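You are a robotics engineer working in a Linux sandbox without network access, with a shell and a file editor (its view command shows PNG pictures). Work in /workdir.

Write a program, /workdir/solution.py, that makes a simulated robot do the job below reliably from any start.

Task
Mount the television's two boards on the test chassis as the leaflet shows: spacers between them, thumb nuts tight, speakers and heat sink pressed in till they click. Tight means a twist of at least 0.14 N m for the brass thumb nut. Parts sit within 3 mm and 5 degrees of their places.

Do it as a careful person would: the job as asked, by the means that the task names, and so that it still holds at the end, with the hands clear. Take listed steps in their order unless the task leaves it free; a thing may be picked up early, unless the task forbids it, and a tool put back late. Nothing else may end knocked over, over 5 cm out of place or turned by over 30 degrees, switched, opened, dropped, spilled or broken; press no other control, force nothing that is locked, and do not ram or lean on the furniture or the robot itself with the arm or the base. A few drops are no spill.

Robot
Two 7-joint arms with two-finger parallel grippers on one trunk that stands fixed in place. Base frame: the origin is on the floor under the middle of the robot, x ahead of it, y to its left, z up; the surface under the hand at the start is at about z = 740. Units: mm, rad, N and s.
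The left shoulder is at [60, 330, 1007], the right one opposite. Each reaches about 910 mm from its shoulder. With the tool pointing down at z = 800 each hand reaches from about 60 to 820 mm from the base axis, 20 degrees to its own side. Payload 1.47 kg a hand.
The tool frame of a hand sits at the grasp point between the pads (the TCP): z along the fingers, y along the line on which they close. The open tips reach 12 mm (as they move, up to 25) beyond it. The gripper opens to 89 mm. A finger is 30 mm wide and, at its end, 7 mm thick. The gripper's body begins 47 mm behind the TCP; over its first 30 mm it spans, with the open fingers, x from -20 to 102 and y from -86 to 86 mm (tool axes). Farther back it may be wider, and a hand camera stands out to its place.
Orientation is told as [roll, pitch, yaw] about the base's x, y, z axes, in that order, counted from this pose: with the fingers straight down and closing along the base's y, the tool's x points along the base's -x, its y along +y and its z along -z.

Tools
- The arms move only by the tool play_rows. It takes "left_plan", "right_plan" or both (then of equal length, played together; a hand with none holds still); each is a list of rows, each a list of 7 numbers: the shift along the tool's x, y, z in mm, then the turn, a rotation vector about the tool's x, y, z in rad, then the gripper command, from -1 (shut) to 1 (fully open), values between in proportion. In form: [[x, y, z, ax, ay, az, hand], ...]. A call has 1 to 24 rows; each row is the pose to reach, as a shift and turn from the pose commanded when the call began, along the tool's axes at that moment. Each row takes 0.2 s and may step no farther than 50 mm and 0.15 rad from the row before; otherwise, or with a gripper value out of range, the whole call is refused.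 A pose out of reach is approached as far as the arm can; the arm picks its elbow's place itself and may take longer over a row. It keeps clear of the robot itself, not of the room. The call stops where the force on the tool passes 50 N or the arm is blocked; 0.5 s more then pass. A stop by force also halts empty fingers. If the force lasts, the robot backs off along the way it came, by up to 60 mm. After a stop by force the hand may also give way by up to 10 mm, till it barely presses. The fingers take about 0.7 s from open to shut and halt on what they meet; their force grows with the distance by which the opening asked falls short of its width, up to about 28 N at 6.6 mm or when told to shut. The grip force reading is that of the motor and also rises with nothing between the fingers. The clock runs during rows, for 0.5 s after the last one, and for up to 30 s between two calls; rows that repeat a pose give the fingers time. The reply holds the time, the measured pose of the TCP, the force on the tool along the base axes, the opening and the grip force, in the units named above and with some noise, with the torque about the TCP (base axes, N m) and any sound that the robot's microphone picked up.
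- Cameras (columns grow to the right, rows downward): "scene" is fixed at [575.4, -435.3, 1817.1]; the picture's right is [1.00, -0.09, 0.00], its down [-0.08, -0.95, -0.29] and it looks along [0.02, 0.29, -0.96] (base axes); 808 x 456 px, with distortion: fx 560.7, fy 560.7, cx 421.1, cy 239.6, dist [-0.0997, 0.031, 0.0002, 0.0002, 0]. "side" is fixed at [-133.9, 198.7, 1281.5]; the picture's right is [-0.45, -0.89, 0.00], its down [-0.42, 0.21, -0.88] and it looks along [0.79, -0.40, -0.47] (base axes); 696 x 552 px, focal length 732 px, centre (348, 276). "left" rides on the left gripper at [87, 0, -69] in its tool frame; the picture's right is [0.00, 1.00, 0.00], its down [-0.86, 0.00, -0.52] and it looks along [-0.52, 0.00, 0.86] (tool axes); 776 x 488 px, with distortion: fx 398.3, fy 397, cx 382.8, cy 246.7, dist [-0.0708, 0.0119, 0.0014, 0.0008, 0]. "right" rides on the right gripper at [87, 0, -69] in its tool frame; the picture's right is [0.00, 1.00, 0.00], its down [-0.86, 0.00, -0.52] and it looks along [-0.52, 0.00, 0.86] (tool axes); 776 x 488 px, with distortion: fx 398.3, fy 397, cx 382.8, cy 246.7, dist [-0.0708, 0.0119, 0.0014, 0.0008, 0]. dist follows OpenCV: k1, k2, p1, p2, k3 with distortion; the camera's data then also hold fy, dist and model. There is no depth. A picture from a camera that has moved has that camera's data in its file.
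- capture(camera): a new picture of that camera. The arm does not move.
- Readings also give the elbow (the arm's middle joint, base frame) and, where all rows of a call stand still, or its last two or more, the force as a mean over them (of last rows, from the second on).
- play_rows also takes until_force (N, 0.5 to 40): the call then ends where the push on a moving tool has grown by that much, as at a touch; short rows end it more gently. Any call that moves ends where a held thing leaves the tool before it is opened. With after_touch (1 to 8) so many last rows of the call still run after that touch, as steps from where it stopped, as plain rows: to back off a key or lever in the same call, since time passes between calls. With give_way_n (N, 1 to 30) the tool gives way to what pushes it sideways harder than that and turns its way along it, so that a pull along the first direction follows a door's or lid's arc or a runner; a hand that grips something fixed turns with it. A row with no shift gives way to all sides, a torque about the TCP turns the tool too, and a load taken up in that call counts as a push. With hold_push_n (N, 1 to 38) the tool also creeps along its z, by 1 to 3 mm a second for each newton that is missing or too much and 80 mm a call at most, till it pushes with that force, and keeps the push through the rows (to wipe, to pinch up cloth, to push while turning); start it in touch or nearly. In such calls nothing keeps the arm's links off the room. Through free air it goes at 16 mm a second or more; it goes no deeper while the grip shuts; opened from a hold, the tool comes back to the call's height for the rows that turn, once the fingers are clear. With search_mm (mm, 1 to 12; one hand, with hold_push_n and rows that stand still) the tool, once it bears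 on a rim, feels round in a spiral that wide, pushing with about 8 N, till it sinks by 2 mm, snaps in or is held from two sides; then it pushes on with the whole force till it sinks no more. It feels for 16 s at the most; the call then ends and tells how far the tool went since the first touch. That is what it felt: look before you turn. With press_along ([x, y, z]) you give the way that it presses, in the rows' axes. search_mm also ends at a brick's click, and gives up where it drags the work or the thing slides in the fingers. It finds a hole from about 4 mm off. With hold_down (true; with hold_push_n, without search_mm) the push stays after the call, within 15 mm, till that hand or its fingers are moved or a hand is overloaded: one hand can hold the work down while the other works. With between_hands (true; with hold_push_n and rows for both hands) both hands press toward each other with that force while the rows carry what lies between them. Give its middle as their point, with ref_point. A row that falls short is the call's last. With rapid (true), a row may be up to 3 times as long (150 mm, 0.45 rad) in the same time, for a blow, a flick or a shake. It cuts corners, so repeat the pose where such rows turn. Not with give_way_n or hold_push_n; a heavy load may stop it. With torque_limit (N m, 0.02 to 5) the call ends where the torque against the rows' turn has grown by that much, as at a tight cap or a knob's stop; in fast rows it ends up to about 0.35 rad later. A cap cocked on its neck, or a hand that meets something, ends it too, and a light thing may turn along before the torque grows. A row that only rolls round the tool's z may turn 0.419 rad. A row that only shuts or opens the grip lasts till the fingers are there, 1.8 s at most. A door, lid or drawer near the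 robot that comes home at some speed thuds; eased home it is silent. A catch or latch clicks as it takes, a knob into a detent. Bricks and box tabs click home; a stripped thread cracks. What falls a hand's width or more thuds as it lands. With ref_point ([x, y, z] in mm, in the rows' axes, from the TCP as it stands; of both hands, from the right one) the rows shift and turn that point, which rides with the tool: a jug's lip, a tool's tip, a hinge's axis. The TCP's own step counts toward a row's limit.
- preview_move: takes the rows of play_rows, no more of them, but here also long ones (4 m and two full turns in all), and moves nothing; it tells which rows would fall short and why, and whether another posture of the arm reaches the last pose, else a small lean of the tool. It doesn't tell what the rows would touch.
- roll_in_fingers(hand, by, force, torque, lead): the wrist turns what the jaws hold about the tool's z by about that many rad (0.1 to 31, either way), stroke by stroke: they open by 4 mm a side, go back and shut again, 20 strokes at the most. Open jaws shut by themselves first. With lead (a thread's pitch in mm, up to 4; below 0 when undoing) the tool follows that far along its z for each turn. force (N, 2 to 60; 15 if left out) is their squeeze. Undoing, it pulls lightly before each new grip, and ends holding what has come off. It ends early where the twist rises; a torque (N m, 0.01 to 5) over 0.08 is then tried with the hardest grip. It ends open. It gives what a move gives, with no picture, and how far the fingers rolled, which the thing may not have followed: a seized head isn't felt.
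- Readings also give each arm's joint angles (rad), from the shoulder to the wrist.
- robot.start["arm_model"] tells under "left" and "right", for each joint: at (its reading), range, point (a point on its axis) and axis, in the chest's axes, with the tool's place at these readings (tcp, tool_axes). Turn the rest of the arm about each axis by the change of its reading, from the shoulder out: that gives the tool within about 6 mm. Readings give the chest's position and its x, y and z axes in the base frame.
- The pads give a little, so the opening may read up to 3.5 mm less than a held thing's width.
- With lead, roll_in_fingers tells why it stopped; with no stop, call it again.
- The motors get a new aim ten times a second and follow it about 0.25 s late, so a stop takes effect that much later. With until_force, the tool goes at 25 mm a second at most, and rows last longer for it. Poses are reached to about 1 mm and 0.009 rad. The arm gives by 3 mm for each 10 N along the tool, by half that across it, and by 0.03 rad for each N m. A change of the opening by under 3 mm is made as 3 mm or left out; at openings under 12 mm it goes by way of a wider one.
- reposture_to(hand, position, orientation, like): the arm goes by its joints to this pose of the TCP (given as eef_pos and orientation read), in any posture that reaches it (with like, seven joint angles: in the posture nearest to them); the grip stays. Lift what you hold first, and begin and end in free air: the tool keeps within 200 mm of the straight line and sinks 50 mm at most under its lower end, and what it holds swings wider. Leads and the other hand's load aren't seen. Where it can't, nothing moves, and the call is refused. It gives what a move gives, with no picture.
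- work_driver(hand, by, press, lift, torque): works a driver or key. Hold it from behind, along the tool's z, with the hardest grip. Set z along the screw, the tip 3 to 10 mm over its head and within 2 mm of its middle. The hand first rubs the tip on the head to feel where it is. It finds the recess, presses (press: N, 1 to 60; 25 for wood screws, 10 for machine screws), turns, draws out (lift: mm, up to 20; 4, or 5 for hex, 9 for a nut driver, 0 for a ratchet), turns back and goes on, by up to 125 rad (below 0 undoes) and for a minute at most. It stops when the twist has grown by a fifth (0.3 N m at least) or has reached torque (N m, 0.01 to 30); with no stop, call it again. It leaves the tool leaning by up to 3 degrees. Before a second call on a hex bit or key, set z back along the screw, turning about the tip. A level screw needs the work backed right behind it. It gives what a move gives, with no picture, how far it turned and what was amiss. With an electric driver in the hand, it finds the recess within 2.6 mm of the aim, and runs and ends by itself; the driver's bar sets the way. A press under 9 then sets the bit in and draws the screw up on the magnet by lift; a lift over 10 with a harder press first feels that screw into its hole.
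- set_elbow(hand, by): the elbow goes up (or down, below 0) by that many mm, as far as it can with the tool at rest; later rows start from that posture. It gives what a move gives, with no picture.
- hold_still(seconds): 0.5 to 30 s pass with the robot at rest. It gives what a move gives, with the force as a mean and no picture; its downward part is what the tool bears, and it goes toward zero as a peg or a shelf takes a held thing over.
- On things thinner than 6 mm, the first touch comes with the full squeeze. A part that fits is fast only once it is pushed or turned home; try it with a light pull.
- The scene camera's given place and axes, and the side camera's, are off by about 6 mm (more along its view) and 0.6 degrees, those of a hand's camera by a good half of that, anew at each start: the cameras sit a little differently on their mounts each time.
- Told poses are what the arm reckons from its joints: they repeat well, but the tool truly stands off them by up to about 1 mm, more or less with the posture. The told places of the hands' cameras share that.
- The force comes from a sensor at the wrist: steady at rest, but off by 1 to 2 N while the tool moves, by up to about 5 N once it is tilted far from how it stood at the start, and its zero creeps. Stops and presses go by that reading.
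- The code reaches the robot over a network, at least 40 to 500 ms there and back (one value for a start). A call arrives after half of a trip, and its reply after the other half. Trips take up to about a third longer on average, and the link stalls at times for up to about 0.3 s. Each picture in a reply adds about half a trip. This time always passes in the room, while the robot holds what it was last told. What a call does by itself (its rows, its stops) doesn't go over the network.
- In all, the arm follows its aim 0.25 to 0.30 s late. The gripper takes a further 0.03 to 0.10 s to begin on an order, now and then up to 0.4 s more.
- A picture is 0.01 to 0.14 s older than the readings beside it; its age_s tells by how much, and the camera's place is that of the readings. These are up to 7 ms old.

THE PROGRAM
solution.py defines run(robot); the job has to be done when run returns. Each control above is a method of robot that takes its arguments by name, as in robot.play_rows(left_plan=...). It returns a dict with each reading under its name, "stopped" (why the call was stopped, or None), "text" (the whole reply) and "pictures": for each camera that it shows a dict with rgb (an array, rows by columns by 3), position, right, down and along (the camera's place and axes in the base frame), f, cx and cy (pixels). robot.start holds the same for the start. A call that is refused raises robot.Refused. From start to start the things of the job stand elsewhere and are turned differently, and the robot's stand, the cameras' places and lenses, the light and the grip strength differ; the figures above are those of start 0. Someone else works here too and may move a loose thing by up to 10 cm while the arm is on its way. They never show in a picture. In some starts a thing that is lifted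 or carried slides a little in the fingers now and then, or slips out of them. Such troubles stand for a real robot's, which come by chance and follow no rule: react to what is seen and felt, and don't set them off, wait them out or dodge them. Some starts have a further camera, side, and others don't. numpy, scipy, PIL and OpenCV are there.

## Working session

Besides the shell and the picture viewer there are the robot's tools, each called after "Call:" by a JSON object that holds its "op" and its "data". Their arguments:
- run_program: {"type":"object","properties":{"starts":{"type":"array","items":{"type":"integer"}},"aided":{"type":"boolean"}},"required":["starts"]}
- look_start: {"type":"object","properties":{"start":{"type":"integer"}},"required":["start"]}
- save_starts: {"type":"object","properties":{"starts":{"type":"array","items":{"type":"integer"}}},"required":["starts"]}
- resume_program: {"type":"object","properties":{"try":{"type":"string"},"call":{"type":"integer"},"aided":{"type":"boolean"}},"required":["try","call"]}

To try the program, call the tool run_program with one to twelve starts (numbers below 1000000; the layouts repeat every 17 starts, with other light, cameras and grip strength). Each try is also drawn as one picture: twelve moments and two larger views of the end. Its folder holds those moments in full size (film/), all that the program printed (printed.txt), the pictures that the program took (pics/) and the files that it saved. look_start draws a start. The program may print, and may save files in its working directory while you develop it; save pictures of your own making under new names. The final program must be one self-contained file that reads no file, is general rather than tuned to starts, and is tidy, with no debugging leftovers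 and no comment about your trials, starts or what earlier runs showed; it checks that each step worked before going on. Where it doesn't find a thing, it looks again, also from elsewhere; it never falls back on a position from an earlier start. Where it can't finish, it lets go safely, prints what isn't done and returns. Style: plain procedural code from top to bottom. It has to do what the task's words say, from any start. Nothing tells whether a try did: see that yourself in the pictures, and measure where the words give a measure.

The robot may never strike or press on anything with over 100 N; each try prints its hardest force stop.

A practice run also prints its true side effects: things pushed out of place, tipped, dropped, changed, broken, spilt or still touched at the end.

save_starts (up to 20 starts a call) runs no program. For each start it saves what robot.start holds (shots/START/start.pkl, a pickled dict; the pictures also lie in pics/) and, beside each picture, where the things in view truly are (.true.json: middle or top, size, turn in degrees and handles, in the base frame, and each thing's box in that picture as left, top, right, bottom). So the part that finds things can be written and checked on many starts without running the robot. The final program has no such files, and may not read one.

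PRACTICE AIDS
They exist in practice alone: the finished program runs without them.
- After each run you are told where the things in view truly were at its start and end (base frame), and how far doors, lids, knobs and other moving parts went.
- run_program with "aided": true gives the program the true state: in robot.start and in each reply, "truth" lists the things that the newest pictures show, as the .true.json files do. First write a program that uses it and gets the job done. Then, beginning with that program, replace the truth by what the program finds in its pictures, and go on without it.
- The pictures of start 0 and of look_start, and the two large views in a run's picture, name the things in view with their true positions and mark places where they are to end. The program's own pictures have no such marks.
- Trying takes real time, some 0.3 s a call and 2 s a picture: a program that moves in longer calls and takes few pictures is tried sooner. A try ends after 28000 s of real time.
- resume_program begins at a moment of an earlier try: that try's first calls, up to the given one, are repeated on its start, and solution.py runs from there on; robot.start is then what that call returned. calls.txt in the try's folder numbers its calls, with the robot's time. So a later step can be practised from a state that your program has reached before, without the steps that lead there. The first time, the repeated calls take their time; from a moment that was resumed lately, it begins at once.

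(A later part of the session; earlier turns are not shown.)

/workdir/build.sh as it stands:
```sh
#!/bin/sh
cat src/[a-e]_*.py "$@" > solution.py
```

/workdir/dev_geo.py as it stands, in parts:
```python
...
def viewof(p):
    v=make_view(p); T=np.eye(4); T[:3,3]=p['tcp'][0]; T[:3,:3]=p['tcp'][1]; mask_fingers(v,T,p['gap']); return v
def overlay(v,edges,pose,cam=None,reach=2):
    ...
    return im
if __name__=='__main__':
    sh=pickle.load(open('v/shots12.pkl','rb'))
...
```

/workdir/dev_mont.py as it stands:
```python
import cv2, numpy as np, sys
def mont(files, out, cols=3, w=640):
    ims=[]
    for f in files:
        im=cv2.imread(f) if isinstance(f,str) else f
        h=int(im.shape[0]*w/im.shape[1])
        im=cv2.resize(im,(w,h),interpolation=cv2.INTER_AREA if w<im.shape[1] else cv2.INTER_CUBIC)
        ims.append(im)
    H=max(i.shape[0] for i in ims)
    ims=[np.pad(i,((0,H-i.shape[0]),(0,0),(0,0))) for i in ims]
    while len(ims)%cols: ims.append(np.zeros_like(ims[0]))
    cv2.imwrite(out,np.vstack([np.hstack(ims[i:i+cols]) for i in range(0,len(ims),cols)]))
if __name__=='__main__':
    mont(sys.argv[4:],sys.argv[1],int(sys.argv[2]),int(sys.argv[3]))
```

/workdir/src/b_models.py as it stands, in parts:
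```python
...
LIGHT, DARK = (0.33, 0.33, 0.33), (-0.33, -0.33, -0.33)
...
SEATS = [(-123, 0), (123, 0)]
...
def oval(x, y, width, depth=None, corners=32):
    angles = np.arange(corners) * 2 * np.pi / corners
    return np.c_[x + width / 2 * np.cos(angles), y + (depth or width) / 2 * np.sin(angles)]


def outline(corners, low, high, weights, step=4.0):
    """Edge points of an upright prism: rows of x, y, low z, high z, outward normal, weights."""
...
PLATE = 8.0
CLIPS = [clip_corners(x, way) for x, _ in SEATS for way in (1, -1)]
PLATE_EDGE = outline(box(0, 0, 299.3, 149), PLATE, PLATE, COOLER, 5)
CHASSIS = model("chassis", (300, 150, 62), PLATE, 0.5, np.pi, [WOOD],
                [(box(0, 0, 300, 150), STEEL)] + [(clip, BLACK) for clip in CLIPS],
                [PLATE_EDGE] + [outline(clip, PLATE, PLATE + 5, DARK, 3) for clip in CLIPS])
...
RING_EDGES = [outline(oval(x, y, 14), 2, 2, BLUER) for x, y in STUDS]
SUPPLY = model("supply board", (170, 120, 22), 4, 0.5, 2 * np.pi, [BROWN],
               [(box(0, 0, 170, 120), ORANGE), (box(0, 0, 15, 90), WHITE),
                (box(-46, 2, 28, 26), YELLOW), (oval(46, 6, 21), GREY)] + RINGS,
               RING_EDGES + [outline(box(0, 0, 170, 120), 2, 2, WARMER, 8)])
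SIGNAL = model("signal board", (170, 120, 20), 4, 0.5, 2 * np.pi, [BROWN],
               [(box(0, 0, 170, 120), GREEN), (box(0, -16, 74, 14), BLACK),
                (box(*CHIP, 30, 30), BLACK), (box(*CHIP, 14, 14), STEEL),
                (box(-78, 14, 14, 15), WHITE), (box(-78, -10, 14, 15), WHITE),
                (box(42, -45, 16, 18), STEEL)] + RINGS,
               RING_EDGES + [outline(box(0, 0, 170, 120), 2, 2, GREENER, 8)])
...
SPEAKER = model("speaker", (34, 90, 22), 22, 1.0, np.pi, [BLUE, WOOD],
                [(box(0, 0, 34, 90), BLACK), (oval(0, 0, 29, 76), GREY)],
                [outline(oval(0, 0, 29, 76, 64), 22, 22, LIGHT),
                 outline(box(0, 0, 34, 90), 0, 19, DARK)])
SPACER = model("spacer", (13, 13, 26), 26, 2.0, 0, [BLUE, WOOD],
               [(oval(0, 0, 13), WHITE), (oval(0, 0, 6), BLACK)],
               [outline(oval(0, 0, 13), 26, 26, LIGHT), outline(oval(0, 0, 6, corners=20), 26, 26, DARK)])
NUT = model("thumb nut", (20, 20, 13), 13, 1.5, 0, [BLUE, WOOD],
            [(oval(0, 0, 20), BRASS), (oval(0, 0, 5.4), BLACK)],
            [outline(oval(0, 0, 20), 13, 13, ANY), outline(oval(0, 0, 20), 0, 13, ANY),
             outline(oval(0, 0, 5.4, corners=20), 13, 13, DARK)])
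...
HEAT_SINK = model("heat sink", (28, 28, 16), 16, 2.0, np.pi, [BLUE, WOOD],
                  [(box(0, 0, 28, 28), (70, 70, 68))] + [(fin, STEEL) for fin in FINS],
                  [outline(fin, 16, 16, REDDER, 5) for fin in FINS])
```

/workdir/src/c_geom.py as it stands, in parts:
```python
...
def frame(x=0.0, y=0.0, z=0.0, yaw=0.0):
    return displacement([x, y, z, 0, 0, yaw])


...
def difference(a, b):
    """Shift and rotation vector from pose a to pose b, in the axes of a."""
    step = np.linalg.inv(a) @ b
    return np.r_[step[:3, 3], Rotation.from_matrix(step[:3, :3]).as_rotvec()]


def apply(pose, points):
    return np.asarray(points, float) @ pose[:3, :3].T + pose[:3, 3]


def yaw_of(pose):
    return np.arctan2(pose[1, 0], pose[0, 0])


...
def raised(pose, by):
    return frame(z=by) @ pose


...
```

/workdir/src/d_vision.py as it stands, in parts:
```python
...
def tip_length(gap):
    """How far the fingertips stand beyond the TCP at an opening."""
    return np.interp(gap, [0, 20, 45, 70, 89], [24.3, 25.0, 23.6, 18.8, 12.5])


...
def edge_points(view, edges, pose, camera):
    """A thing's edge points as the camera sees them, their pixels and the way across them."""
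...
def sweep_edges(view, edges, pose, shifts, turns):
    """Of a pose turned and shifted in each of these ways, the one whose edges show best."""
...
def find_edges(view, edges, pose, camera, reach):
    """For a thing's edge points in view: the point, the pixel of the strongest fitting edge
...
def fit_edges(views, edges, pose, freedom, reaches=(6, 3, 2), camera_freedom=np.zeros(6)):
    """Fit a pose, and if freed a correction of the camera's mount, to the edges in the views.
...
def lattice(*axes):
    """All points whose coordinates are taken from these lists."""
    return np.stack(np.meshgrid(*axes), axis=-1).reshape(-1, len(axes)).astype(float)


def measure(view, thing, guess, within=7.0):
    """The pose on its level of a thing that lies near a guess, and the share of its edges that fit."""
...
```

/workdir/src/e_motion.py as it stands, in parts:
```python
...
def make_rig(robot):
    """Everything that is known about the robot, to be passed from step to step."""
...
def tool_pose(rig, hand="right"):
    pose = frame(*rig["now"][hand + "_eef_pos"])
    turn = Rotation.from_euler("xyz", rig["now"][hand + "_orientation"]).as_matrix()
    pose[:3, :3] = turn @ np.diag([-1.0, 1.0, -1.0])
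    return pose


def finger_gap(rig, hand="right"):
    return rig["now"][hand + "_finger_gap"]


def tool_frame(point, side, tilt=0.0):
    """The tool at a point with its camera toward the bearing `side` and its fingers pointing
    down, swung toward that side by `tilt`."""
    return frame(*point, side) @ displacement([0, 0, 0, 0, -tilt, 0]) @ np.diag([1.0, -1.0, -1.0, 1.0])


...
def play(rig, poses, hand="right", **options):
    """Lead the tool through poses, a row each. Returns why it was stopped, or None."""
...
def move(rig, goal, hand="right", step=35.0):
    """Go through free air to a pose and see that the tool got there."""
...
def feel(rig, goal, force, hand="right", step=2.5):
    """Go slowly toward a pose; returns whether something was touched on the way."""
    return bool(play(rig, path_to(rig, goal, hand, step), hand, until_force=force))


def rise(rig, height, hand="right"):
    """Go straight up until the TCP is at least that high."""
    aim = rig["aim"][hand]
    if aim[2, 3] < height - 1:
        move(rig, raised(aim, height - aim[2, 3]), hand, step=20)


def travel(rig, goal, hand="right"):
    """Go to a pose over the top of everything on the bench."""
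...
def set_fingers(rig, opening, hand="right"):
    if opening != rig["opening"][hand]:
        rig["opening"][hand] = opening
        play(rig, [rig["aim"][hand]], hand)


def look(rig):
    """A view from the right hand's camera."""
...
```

View /workdir/v/a.png

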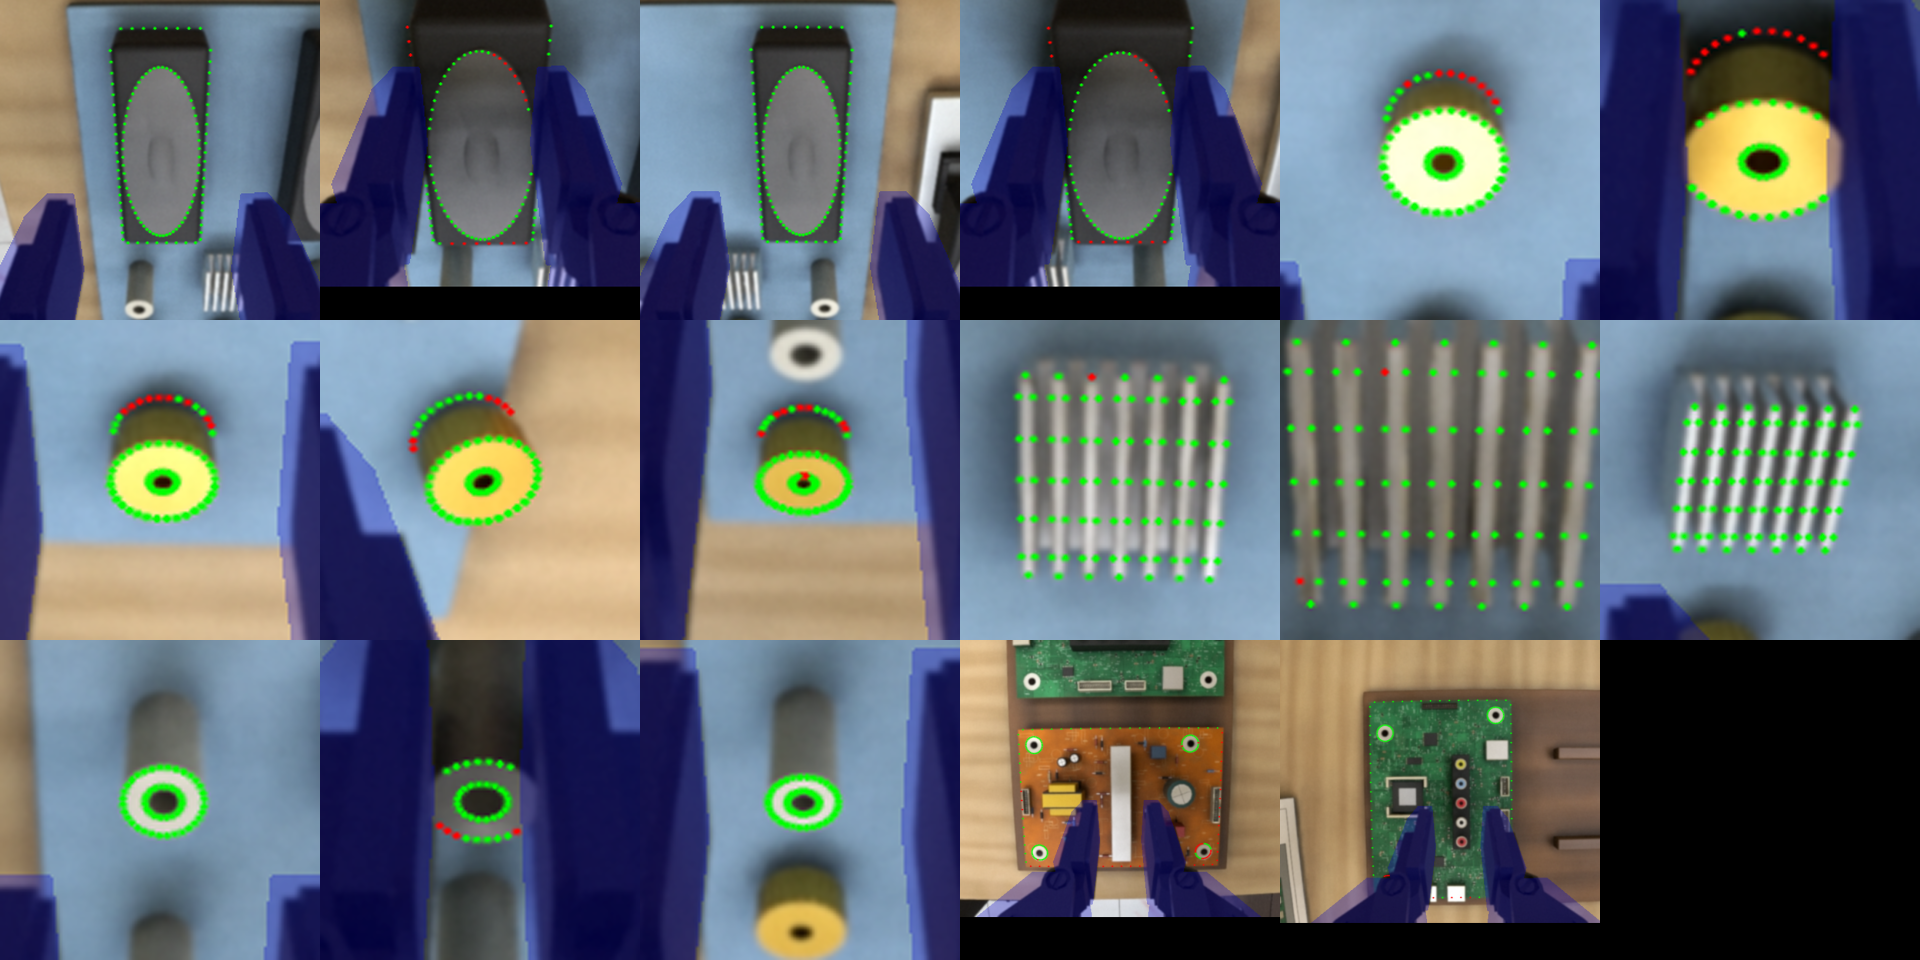

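```bash
cd /workdir && cat > dev_t2.py <<'EOF'
from dev_geo import *
sh=pickle.load(open('v/shots12.pkl','rb'))
V=[viewof(p) for p in sh]
L=pickle.load(open('runs/010_start12/log.pkl','rb'))
for v in L: v['rgb']=v['rgb'].astype(np.float32); v['usable']=v['usable'].astype(np.float32)
print([np.round(v['camera'][2,3]) for v in V])
def multi(name,views,edges,c,yaw,turn=True):
    P=frame(*c,np.radians(yaw))
    P,_,q,n=fit_edges(views,edges,P,[3,3,3,.01*turn,.01*turn,.05*turn],(6,3,2,2)); print(name,P[:3,3]-c,Rotation.from_matrix(P[:3,:3]).as_euler('xyz')*[1e3,1e3,57.3],round(q,2),n)
multi('plate',V[:6],PLATE_EDGE,(482,-163,740),-90)
multi('clips',V[:6],np.vstack([outline(clip,PLATE,PLATE+5,DARK,3) for clip in CLIPS]),(482,-163,740),-90)
for h in (5,6,7,8): multi(f'chassis clip {h}',V[:6],np.vstack([PLATE_EDGE]+[outline(clip,PLATE,PLATE+h,DARK,3) for clip in CLIPS]),(482,-163,740),-90)
multi('supply',V[6:12],SUPPLY['edges'],(362,-495,760),-91)
multi('supply rings',V[6:12],np.vstack(RING_EDGES),(362,-495,760),-91)
multi('signal',V[6:12],SIGNAL['edges'],(508,-497,760),-91)
multi('signal rings',V[6:12],np.vstack(RING_EDGES),(508,-497,760),-91)
for c in ((542,110,748),(540,40,748)):
    multi('speaker',V[12:18],SPEAKER['edges'],c,-91)
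    multi('speaker oval',V[12:18],SPEAKER['edges'][:64],c,-91)
for c in ((460,123,748),(458,31,748),(410,124,748)): multi('spacer',V[12:18],SPACER['edges'],c,-91,False)
for c in ((409,78,748),(356,79,748)): multi('nut',V[12:18],NUT['edges'],c,-91,False)
multi('sink',V[12:18],HEAT_SINK['edges'],(459,77,748),-91)
print('run 10 views')
multi('plate',L[:5] and [L[i] for i in (11,16,29,34)],PLATE_EDGE,(482,-163,740),-90)
multi('speaker',[L[5],L[6]],SPEAKER['edges'],(541,110,748),-91)
multi('speaker oval',[L[5],L[6]],SPEAKER['edges'][:64],(541,110,748),-91)
multi('supply',[L[12],L[13]],SUPPLY['edges'],(362,-495,760),-91)
multi('signal',[L[30],L[31]],SIGNAL['edges'],(508,-497,760),-91)
multi('sink',[L[i] for i in (17,18,20,21,23,24,35,36)],HEAT_SINK['edges'],(459,77,748),-91)
multi('nut',[L[i] for i in (17,18,20,21,23,24,35,36)],NUT['edges'],(409,78,748),-91,False)
multi('spacer',[L[i] for i in (5,17,18,20,21,23,24)],SPACER['edges'],(410,124,748),-91,False)
EOF
python3 dev_t2.py; cat dev_chgeo.py
```

```text
[np.float64(1013.0), np.float64(979.0), np.float64(1018.0), np.float64(999.0), np.float64(1012.0), np.float64(979.0), np.float64(1006.0), np.float64(973.0), np.float64(1010.0), np.float64(992.0), np.float64(1006.0), np.float64(974.0), np.float64(992.0), np.float64(964.0), np.float64(997.0), np.float64(981.0), np.float64(993.0), np.float64(962.0), np.float64(872.0), np.float64(872.0), np.float64(950.0), np.float64(993.0), np.float64(959.0), np.float64(957.0)]
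plate [-0.933 -0.094 -0.131] [  1.478   3.516 -89.443] 0.81 799
clips [-0.778 -0.174  0.258] [ -5.154   5.649 -89.469] 0.75 1094
chassis clip 5 [-0.858 -0.113  0.047] [ -1.669   3.931 -89.437] 0.78 1913
chassis clip 6 [-0.832 -0.1   -0.244] [ -0.705   3.396 -89.441] 0.77 1880
chassis clip 7 [-0.801 -0.115 -0.322] [ -1.252   2.254 -89.44 ] 0.7 1714
chassis clip 8 [-0.807 -0.218 -0.178] [ -2.773   4.474 -89.429] 0.64 1563
supply [0.071 0.612 0.646] [ -2.559  -0.476 -90.772] 0.97 1068
supply rings [-0.036  0.616  0.62 ] [ -0.943  -0.222 -90.791] 1.0 702
signal [-0.251  0.733  0.311] [ -0.611  -0.754 -90.753] 0.96 1038
signal rings [-0.238  0.715  0.3  ] [ -0.42   -0.268 -90.757] 0.98 670
speaker [-1.236  0.711  0.11 ] [ -7.538  18.616 -91.175] 0.92 646
speaker oval [-1.29   0.443  0.318] [ -6.467   7.061 -91.117] 0.99 362
speaker [-0.674 -0.077  0.337] [ -8.269 -18.237 -91.112] 0.93 650
speaker oval [-0.717  0.29   0.59 ] [ -6.868  -1.664 -91.199] 0.99 359
spacer [-1.011 -0.009 -0.584] [  0.      0.    -91.007] 0.99 310
spacer [-0.864  0.062 -0.269] [  0.      0.    -91.007] 1.0 312
spacer [-1.007 -0.013 -0.496] [  0.      0.    -91.007] 1.0 312
nut [-0.955 -0.01  -0.569] [  0.      0.    -91.007] 0.88 443
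nut [-0.926  0.062 -0.427] [  0.      0.    -91.007] 0.9 455
sink [-0.965 -0.126 -0.799] [  3.49   -5.413 -91.203] 1.0 502
run 10 views
plate [-1.01   0.255 -0.379] [ -1.789   0.326 -89.29 ] 0.73 483
speaker [-0.6   -0.12  -0.268] [ -8.691  -9.888 -91.181] 0.93 201
speaker oval [0.217 0.411 0.474] [ -0.751  14.728 -91.018] 1.0 120
supply [ 0.733 -0.427  1.516] [ -4.268  -3.239 -90.532] 0.96 354
signal [-0.051  0.231  0.901] [  4.029   0.895 -90.578] 0.84 196
sink [ 0.146 -0.218 -0.019] [  2.376   2.037 -91.108] 0.9 603
nut [ 0.129 -0.368  0.265] [  0.      0.    -91.007] 0.88 385
spacer [ 0.466 -0.584  0.679] [  0.      0.    -91.007] 0.92 320
from dev_geo import *
sh=pickle.load(open('v/shots12.pkl','rb'))
V=[viewof(p) for p in sh[:6]]
def build(g):
    pz,ch,sx,ox,oy,ix,iy,e,W,D=g
    half=np.array([[ox,e],[ox,oy],[-ox,oy],[-ox,e],[-ix,e],[-ix,iy],[ix,iy],[ix,e]])
    ref=[outline(box(0,0,300,150),0,0,COOLER,5)]+[outline(c,0,0,DARK,3) for c in CLIPS]
    shapes=[box(0,0,W,D)]+[half*w+[x,0] for x in(-sx,sx) for w in (1,-1)]
    base=[box(0,0,300,150)]+CLIPS
    out=[]
    for k,(sp,b) in enumerate(zip(shapes,base)):
        rows=[]
        for i in range(len(sp)):
            a,c=sp[i],sp[(i+1)%len(sp)]; L=np.linalg.norm(b[i]-b[(i+1)%len(b)]); n=max(1,int(L/(5 if k==0 else 3)))
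            nr=np.array([c[1]-a[1],a[0]-c[0]])/np.linalg.norm(c-a)
            rows+=[[*(a+(c-a)*(j+.5)/n),pz,pz+(ch if k else 0),*nr,*(DARK if k else COOLER)] for j in range(n)]
        out.append(rows)
    return np.vstack(out)
g=np.array([7,6,123,20.4,48.4,17.4,45.4,18,300,150.]); off=np.zeros((6,3))
P=frame(481.5,-162.7,740,np.radians(-89.43))
def pts(E,pose,cam):
    eye=apply(np.linalg.inv(pose),cam[:3,3]); facing=np.sum((eye[:2]-E[:,:2])*E[:,4:6],axis=1)>0
    return np.c_[E[:,:2],np.where(facing,E[:,2],E[:,3])]
x=np.r_[g,np.zeros(3),np.zeros(12)]
for reach in (4,3,2,2):
    E=build(x[:10]); M=[]
    for i,v in enumerate(V):
        Pi=P@frame(*(x[10:12]+x[13+2*i:15+2*i]),0,x[12]); u=dict(v); u['usable']=np.ones_like(v['usable'])
        allp=pts(E,Pi,v['camera']); p,px,ac,f=find_edges(v,E,Pi,v['camera'],reach)
        idx=[np.argmin(np.linalg.norm(allp-q,axis=1)) for q in p]; M.append((np.array(idx)[f],px[f],ac[f]))
    def res(x):
        E=build(x[:10]); r=[]
        for i,(v,(idx,px,ac)) in enumerate(zip(V,M)):
            Pi=P@frame(*(x[10:12]+x[13+2*i:15+2*i]),0,x[12])
            r.append(np.sum((project(v,apply(Pi,pts(E,Pi,v['camera'])[idx]))-px)*ac,1))
        return np.r_[np.concatenate(r),x[13:]*3]
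    r=least_squares(res,x,loss='cauchy',f_scale=.4); x=r.x; print(x[:13],x[13:],np.median(np.abs(r.fun)))
```

```bash
cd /workdir && cat > dev_util.py <<'EOF'

import pickle,types
np.set_printoptions(precision=2,suppress=True,linewidth=200)
LOG=[]
def snap(rig,tag):
    v=look(rig); LOG.append(dict(v,tag=tag,gap=finger_gap(rig),rgb=v['rgb'].round().astype(np.uint8),usable=v['usable'].astype(np.uint8))); return v
def info(rig,tag):
    r=rig['now']; print(f"  [{r['time_s']}] {tag}",r['right_eef_pos'],r['right_contact_force'],r['right_torque'],r['right_finger_gap'],[l.replace("the force on the tool changed by as much as was asked; the commanded pose now lies on the row's line, as far along as the tool got","TOUCH") for l in r['text'].split('\n') if not l.startswith(('left','right_','right joints','chest','time_s'))],[k for k in r if not k.startswith(('left','right','chest','stopped')) and k not in('text','time_s','pictures','truth')])
def tr(rig,name):
    r=rig['robot'].capture(camera='right')
    for t in r['truth']:
        if name in t['name']: print('      true',t['name'],t['centre'],t['yaw'],t['tilt'],t['foot_top_z'])
def resume_rig(robot,s,opening=89):
    st=pickle.load(open(f'/workdir/shots/{s}/start.pkl','rb'))
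    rig=make_rig(types.SimpleNamespace(start=st)); rig['robot']=robot; rig['table']=740.
    rig['now']=robot.start if 'right_eef_pos' in robot.start else robot.hold_still(seconds=0.5)
    for h in ('left','right'): rig['aim'][h]=tool_pose(rig,h)
    rig['opening']['right']=opening
    return rig
def grip_pose(P,xy,low,side,tilt,gap):
    tip=apply(P,[*xy,low+15*np.sin(tilt)])
    return tool_frame(tip,yaw_of(P)+side,tilt)@frame(z=-tip_length(gap))
def pick(rig,th,P,xy,low,side,tilt,width,extra):
    set_fingers(rig,width+extra)
    G=grip_pose(P,xy,low,side,tilt,width)
    travel(rig,raised(G,45))
    v=snap(rig,'hover '+th['name'])
    P2,q=measure(v,th,P); print(th['name'],q,difference(P,P2)); P=P2
    G=grip_pose(P,xy,low,side,tilt,width)
    move(rig,raised(G,22),step=15); feel(rig,G,6,step=4)
    set_fingers(rig,0); info(rig,'shut')
    v=snap(rig,'shut '+th['name'])
    P2,q=measure(v,th,P,3); print('  shut',q,difference(P,P2))
    H0=np.linalg.inv(v['tool'])@P2
    move(rig,raised(G,20),step=5); rise(rig,865)
    return H0
def inhand(rig,th,H0,free):
    v=snap(rig,'held '+th['name']); P=v['tool']@H0
    P2=sweep_edges(v,th['edges'],P,lattice([0],[0],np.arange(-10,2.)),[[0,0,0]])
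    P2,_,q,n=fit_edges([v],th['edges'],P2,free); d=difference(P,P2); print('  held',round(q,2),n,d[:3],1000*d[3:])
    return np.linalg.inv(v['tool'])@P2,v
def align(rig,H,target):
    for i in range(4):
        e=target[:3,3]-(tool_pose(rig)@H)[:3,3]
        if np.linalg.norm(e[:2])<0.3: break
        play(rig,[frame(*e)@rig['aim']['right']])
    d=difference(target,tool_pose(rig)@H); print('  align',i,d[:3],1000*d[3:])
def lower(rig,H,target,force,tag):
    z=(tool_pose(rig)@H)[2,3]
    t=feel(rig,raised(rig['aim']['right'],target[2,3]-z),force); info(rig,tag); print('     foot at',difference(target,tool_pose(rig)@H)[:3],(tool_pose(rig)@H)[2,3]); return t
def run(robot):
    try: run_(robot)
    finally: pickle.dump(LOG,open('log.pkl','wb'))
EOF
cat > dev_p.py <<'EOF'
def run_(robot):
    rig=resume_rig(robot,12)
    C,corr,_=pickle.load(open('/workdir/runs/010_start12/state.pkl','rb')); rig['correction']=corr
    for k,(P,seat) in enumerate(zip([frame(541,110,748,-1.59),frame(540,40,748,-1.59)],SEATS)):
        H=pick(rig,SPEAKER,P,(0,0),8,np.pi/2,0,34,14)
        tg=C@frame(*seat,PLATE)
        travel(rig,raised(tg,25)@np.linalg.inv(H)); H,v=inhand(rig,SPEAKER,H,[1,2,2,.05,.01,.03])
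        C2,_,q,n=fit_edges([v],CHASSIS['edges'],C,[2,2,0,0,0,.003]); print('chassis',difference(C,C2),q,n)
        tg=C2@frame(*seat,PLATE)
        move(rig,raised(tg,10)@np.linalg.inv(H),step=10); align(rig,H,raised(tg,10))
        lower(rig,H,raised(tg,-2),4,'touch'); tr(rig,'speaker')
        if k==0:
            for f in (8,12,16,20,24):
                play(rig,[rig['aim']['right']]*4,hold_push_n=f); info(rig,f'push {f}'); print('     foot',(tool_pose(rig)@H)[2,3])
            tr(rig,'speaker')
            set_fingers(rig,46); rise(rig,865); tr(rig,'speaker')
        else:
            set_fingers(rig,46); top=tool_frame(apply(tg,[0,0,22+24.3+12]),yaw_of(C)+np.pi/2); move(rig,top,step=10); set_fingers(rig,8); tr(rig,'speaker')
            feel(rig,raised(top,-20),4); info(rig,'top')
            for f in (8,12,16,20,24,30):
                play(rig,[rig['aim']['right']]*4,hold_push_n=f); info(rig,f'push {f}')
            rise(rig,865); tr(rig,'speaker')
        snap(rig,'done')
EOF
./build.sh dev_util.py dev_p.py; sed -n 8,14p runs/010_start12/calls.txt; grep -n -E " 27[0-9]\.| 26[5-9]\." runs/010_start12/calls.txt
```

```text
8 16.0 s play_rows
9 16.2 s capture
10 17.8 s play_rows
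11 18.0 s capture
12 19.9 s play_rows
13 22.6 s play_rows
14 23.9 s play_rows
193:193 265.3 s play_rows
194:194 265.5 s capture
195:195 266.7 s play_rows
196:196 268.2 s play_rows
197:197 271.7 s play_rows
198:198 271.9 s capture
199:199 272.9 s play_rows
200:200 275.2 s play_rows
201:201 276.7 s play_rows
202:202 276.9 s capture
203:203 278.3 s play_rows
```

Call:
{"op": "resume_program", "data": {"try": "010_start12", "call": 10, "aided": true}}

```text
start 12: the program ran to its end; ended at 87 s after 58 calls; force stops 1, the hardest at 50 N; side effects: none; picture: runs/011_start12/film.png
truly, at the start (base frame, mm): steel test chassis middle [482.0, -163.0, 771.0], turned -90.0 degrees; orange television supply board middle [362.0, -495.0, 771.0], turned -91.0 degrees; green television signal board middle [508.0, -497.0, 770.0], turned -91.0 degrees; white nylon spacer middle [460.0, 123.0, 761.0], turned -91.0 degrees; white nylon spacer middle [458.0, 31.0, 761.0], turned -91.0 degrees; white nylon spacer middle [410.0, 124.0, 761.0], turned -91.0 degrees; white nylon spacer middle [408.0, 32.0, 761.0], turned -91.0 degrees; brass thumb nut middle [409.0, 78.0, 754.0], turned -91.0 degrees; brass thumb nut middle [357.0, 125.0, 754.0], turned -91.0 degrees; brass thumb nut middle [356.0, 79.0, 754.0], turned -91.0 degrees; brass thumb nut middle [374.0, 15.0, 754.0], turned -70.0 degrees; finned heat sink middle [459.0, 77.0, 756.0], turned -91.0 degrees; black oblong speaker middle [542.0, 110.0, 759.0], turned -91.0 degrees; black oblong speaker middle [540.0, 40.0, 759.0], turned -91.0 degrees; pegged parts board middle [459.0, 77.0, 748.0], turned -91.0 degrees; white spinner cap middle [595.0, -264.0, 1378.0], turned -90.0 degrees
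truly, at the end (base frame, mm): steel test chassis middle [482.0, -163.0, 771.0], turned -90.0 degrees; orange television supply board middle [362.0, -495.0, 771.0], turned -91.0 degrees; green television signal board middle [508.0, -497.0, 770.0], turned -91.0 degrees; white nylon spacer middle [460.0, 123.0, 761.0], turned -91.0 degrees; white nylon spacer middle [458.0, 31.0, 761.0], turned -91.0 degrees; white nylon spacer middle [410.0, 124.0, 761.0], turned -91.0 degrees; white nylon spacer middle [408.0, 32.0, 761.0], turned -91.0 degrees; brass thumb nut middle [409.0, 78.0, 754.0], turned -91.0 degrees; brass thumb nut middle [357.0, 125.0, 754.0], turned -91.0 degrees; brass thumb nut middle [356.0, 79.0, 754.0], turned -91.0 degrees; brass thumb nut middle [374.0, 15.0, 754.0], turned -70.0 degrees; finned heat sink middle [459.0, 77.0, 756.0], turned -91.0 degrees; black oblong speaker middle [484.0, -40.0, 763.0], turned -89.0 degrees; black oblong speaker middle [485.0, -284.0, 763.0], turned -90.0 degrees; ribbed board rest middle [435.0, -496.0, 750.0], turned -91.0 degrees; television leaflet middle [737.0, -287.0, 873.0], turned -87.0 degrees
0.14, 0.11, 0.0] 34.0 [] []
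     foot 751.1648944478703
      true black oblong speaker [484.0, -40.0, 763.0] -90.0 4 [749.0, 777.0]
      true black oblong speaker [540.0, 40.0, 759.0] -91.0 0 [748.0, 770.0]
      true black oblong speaker [484.0, -40.0, 763.0] -89.0 4 [749.0, 777.0]
      true black oblong speaker [540.0, 40.0, 759.0] -91.0 0 [748.0, 770.0]
speaker 1.0 [-0.31 -0.61  0.    0.    0.   -0.  ]
  [58.5] shut [539.7, 39.9, 779.7] [0.2, -0.1, 0.0] [0.03, 0.01, 0.01] 34.0 [] []
  shut 0.7555555555555555 [ 0.43 -0.16  0.    0.    0.    0.  ]
  held 0.98 90 [ 0.19 -0.62 -0.32] [-17.42  -1.67  -0.3 ]
chassis [-1.19 -0.78  0.    0.    0.    0.  ] 0.6153846153846154 120
  align 0 [ 0.19 -0.17  0.69] [-1.54 -4.94 -3.81]
  [69.5] touch [483.7, -283.6, 786.4] [-0.4, -0.4, 0.4] [0.04, -0.06, 0.01] 34.0 ['stopped in row 5 (right hand): TOUCH'] []
     foot at [-0.07  0.23  8.19] 754.1909183276472
      true black oblong speaker [484.0, -40.0, 763.0] -89.0 4 [749.0, 777.0]
      true black oblong speaker [484.0, -284.0, 765.0] -90.0 1 [753.0, 777.0]
      true black oblong speaker [484.0, -40.0, 763.0] -89.0 4 [749.0, 777.0]
      true black oblong speaker [484.0, -284.0, 763.0] -90.0 4 [749.0, 777.0]
  [75.2] top [481.7, -285.5, 799.0] [0.0, -0.3, 0.1] [0.04, -0.02, 0.0] 8.0 ['stopped in row 5 (right hand): TOUCH'] []
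  [76.3] push 8 [482.4, -285.5, 799.2] [-0.5, 0.1, 0.9] [0.06, -0.04, 0.02] 8.0 ['stops so far: 1, the hardest at 50 N', 'stopped in row 3 (right hand): the force on the tool passed its limit at 50 N (the readings are from after the stop); the commanded pose is now the measured one'] ['stops so far']
  [77.8] push 12 [482.9, -285.5, 799.1] [-3.5, 0.2, 9.9] [0.03, -0.07, 0.0] 8.0 ['stops so far: 1, the hardest at 50 N'] ['stops so far']
  [79.3] push 16 [483.0, -285.5, 799.1] [-5.8, -0.3, 14.9] [0.03, -0.09, -0.01] 8.0 ['stops so far: 1, the hardest at 50 N'] ['stops so far']
  [80.8] push 20 [483.0, -285.5, 799.0] [-8.5, -0.5, 20.1] [0.01, -0.11, 0.0] 8.0 ['stops so far: 1, the hardest at 50 N'] ['stops so far']
  [82.3] push 24 [483.1, -285.4, 799.0] [-9.8, -0.8, 23.0] [0.0, -0.09, 0.0] 8.0 ['stops so far: 1, the hardest at 50 N'] ['stops so far']
  [83.8] push 30 [483.3, -285.4, 798.9] [-13.5, -1.2, 30.9] [-0.02, -0.15, 0.01] 8.0 ['stops so far: 1, the hardest at 50 N'] ['stops so far']
      true black oblong speaker [484.0, -40.0, 763.0] -89.0 4 [749.0, 777.0]
      true black oblong speaker [485.0, -284.0, 763.0] -90.0 4 [749.0, 777.0]
```

```bash
cd /workdir && head -22 runs/011_start12/printed.txt | cut -c1-220; cat > dev_t1.py <<'EOF'
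from dev_geo import *
from dev_mont import mont
L=pickle.load(open('runs/011_start12/log.pkl','rb'))
for v in L: v['rgb']=v['rgb'].astype(np.float32); v['usable']=v['usable'].astype(np.float32)
print(list(enumerate(v['tag'] for v in L)))
C,corr,_=pickle.load(open('/workdir/runs/010_start12/state.pkl','rb')); print(C[:3,3],np.degrees(yaw_of(C)))
mont([overlay(L[i],CHASSIS['edges'],C) for i in (2,3,6,7)],'v/a.png',2,900)
EOF
python3 dev_t1.py
```

```text
speaker 1.0 [-0.04  0.01  0.    0.    0.   -0.  ]
  [27.9] shut [541.8, 109.8, 780.5] [0.0, -0.3, 0.0] [-0.01, 0.02, 0.01] 34.0 [] []
  shut 0.7472527472527473 [ 0.51 -0.18  0.    0.    0.   -0.  ]
  held 0.99 94 [ 0.16 -0.52 -3.02] [-8.11  0.11 -0.96]
chassis [ 0.76  0.26  0.    0.    0.   -0.  ] 0.5797101449275363 120
  align 0 [ 0.19  0.23 -0.12] [ 0.13 -1.24 -0.48]
  [37.6] touch [483.4, -39.8, 789.3] [-0.1, -0.4, 0.5] [0.01, -0.04, 0.0] 34.0 ['stopped in row 4 (right hand): TOUCH'] []
     foot at [0.13 1.1  7.87] 753.8695763149215
      true black oblong speaker [483.0, -40.0, 765.0] -90.0 1 [753.0, 777.0]
      true black oblong speaker [540.0, 40.0, 759.0] -91.0 0 [748.0, 770.0]
  [39.4] push 8 [483.5, -39.6, 788.9] [-2.5, -1.8, 7.1] [-0.08, -0.24, -0.02] 34.0 [] []
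     foot 753.4516993610416
  [40.9] push 12 [483.2, -39.5, 787.5] [-3.9, -2.7, 10.2] [-0.06, -0.25, 0.02] 34.0 [] []
     foot 752.0475845621852
  [42.4] push 16 [483.5, -39.6, 786.7] [-6.9, -4.5, 15.2] [-0.1, -0.06, -0.01] 34.0 [] []
     foot 751.2603543211942
  [43.9] push 20 [483.6, -39.6, 786.6] [-6.9, -4.5, 18.7] [-0.15, 0.07, -0.01] 34.0 [] []
     foot 751.1648944478703
  [45.4] push 24 [483.7, -39.6, 786.6] [-8.5, -5.6, 22.5] [-0.14, 0.11, 0.0] 34.0 [] []
     foot 751.1648944478703
      true black oblong speaker [484.0, -40.0, 763.0] -90.0 4 [749.0, 777.0]
      true black oblong speaker [540.0, 40.0, 759.0] -91.0 0 [748.0, 770.0]
[(0, 'hover speaker'), (1, 'shut speaker'), (2, 'held speaker'), (3, 'done'), (4, 'hover speaker'), (5, 'shut speaker'), (6, 'held speaker'), (7, 'done')]
[ 481.195 -162.892  740.   ] -89.26463573440995
```

View /workdir/v/a.png

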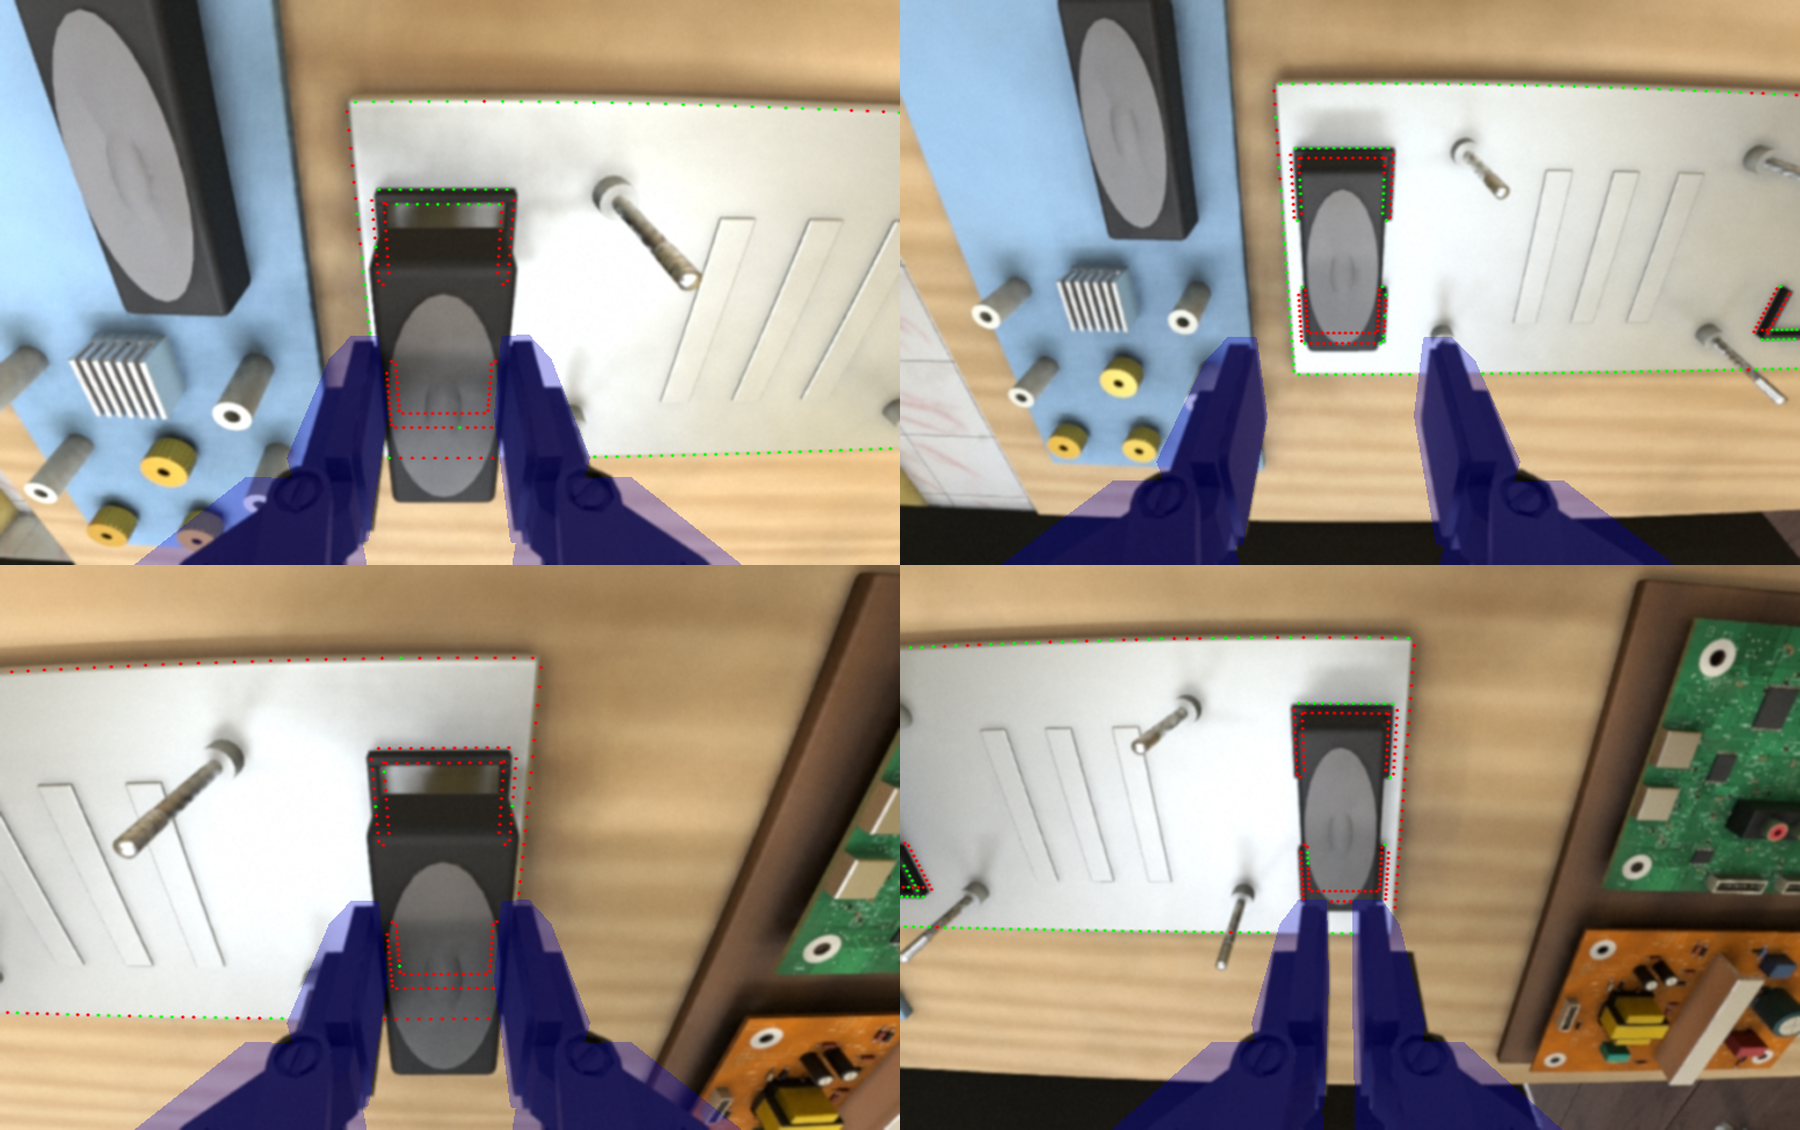

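```bash
cd /workdir
cat > dev_ba2.py <<'EOF'
from dev_geo import *
def load(run):
    L=pickle.load(open(f'runs/{run}/log.pkl','rb'))
    for v in L: v['rgb']=v['rgb'].astype(np.float32); v['usable']=v['usable'].astype(np.float32)
    return L
def ba(build,g0,items,prior=(.5,.5,.4),names=None):
    """items: (view,pose); per-view offsets are free within the prior"""
    n=len(g0); x=np.r_[g0,np.zeros(4*len(items))]
    for reach in (5,3,2,2):
        E=build(x[:n]); M=[]
        for i,(v,P) in enumerate(items):
            Pi=P@frame(*x[n+4*i:n+4*i+4]); allp,_,_=edge_points(v,E,Pi,v['camera'])
            u=dict(v); p,px,ac,f=find_edges(v,E,Pi,v['camera'],reach)
            idx=np.array([np.argmin(np.linalg.norm(allp-q,axis=1)) for q in p]); M.append((idx[f],px[f],ac[f]))
        def res(x):
            E=build(x[:n]); r=[]
            for i,((v,P),(idx,px,ac)) in enumerate(zip(items,M)):
                Pi=P@frame(*x[n+4*i:n+4*i+4])
                r.append(np.sum((edge_points(v,E,Pi,v['camera'])[1][idx]-px)*ac,1))
            return np.r_[np.concatenate(r),(x[n:].reshape(-1,4)/[*prior,.02]).ravel()*0.5]
        r=least_squares(res,x,loss='cauchy',f_scale=.4,max_nfev=20); x=r.x
    print(dict(zip(names,x[:n].round(2))),np.median(np.abs(r.fun)).round(3)); print(x[n:].reshape(-1,4).T.round(2))
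    return x
def rect(W,D,lo,hi,w,nx=8,ny=20,inset=3):
    t=lambda n,L:(np.arange(n)+.5)/n*(L-2*inset)-(L/2-inset)
    return np.array([[a,s*D/2,lo,hi,0,s,*w] for s in(-1,1) for a in t(nx,W)]+[[s*W/2,a,lo,hi,s,0,*w] for s in(-1,1) for a in t(ny,D)])
if __name__=='__main__':
    V=[viewof(p) for p in pickle.load(open('v/shots12.pkl','rb'))]
    A,B=load('010_start12'),load('011_start12')
    y=np.radians(-91.15); P1=frame(541.5,110.2,748,y); P2=frame(539.7,40.1,748,y)
    items=[(A[5],P1),(A[6],P1),(B[0],P1),(B[1],P1),(A[8],P2),(A[9],P2),(B[4],P2),(B[5],P2),(A[5],P2),(A[6],P2),(B[2],P2),(B[3],P2)]
    def build(g):
        a,b,h,W,D,top,foot=g
        return np.vstack([outline(oval(0,0,a,b,64),h,h,LIGHT,40),rect(W,D,foot,top,DARK)])
    x=ba(build,[29,76,22,34,90,19,0],items,names='a b h W D top foot'.split())
    from dev_mont import mont
    E=build(x[:7]); ims=[]
    for i in (1,9,10):
        v,P=items[i]; ims.append(overlay(v,E,P@frame(*x[7+4*i:11+4*i])))
    mont([ims[0][150:470,250:520],ims[1][150:470,480:750],ims[2][:320,:270]],'v/a.png',3,600)
EOF
python3 dev_ba2.py
```

```text
{'a': np.float64(29.27), 'b': np.float64(75.79), 'h': np.float64(22.63), 'W': np.float64(33.36), 'D': np.float64(89.59), 'top': np.float64(19.83), 'foot': np.float64(1.24)} 0.106
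[[ 0.3  -0.04  0.13  0.86 -0.07 -0.14 -0.26  0.38  0.42  0.14 -0.75 -0.56]
 [-0.31 -0.01  0.04  0.17  0.13  0.28  0.14  0.4   0.1   0.33  0.14 -0.15]
 [ 0.03  0.02  0.05  0.09  0.    0.39 -0.08  0.3  -0.26 -0.11 -0.02 -0.33]
 [ 0.    0.    0.   -0.    0.    0.    0.    0.    0.    0.01 -0.    0.  ]]
```

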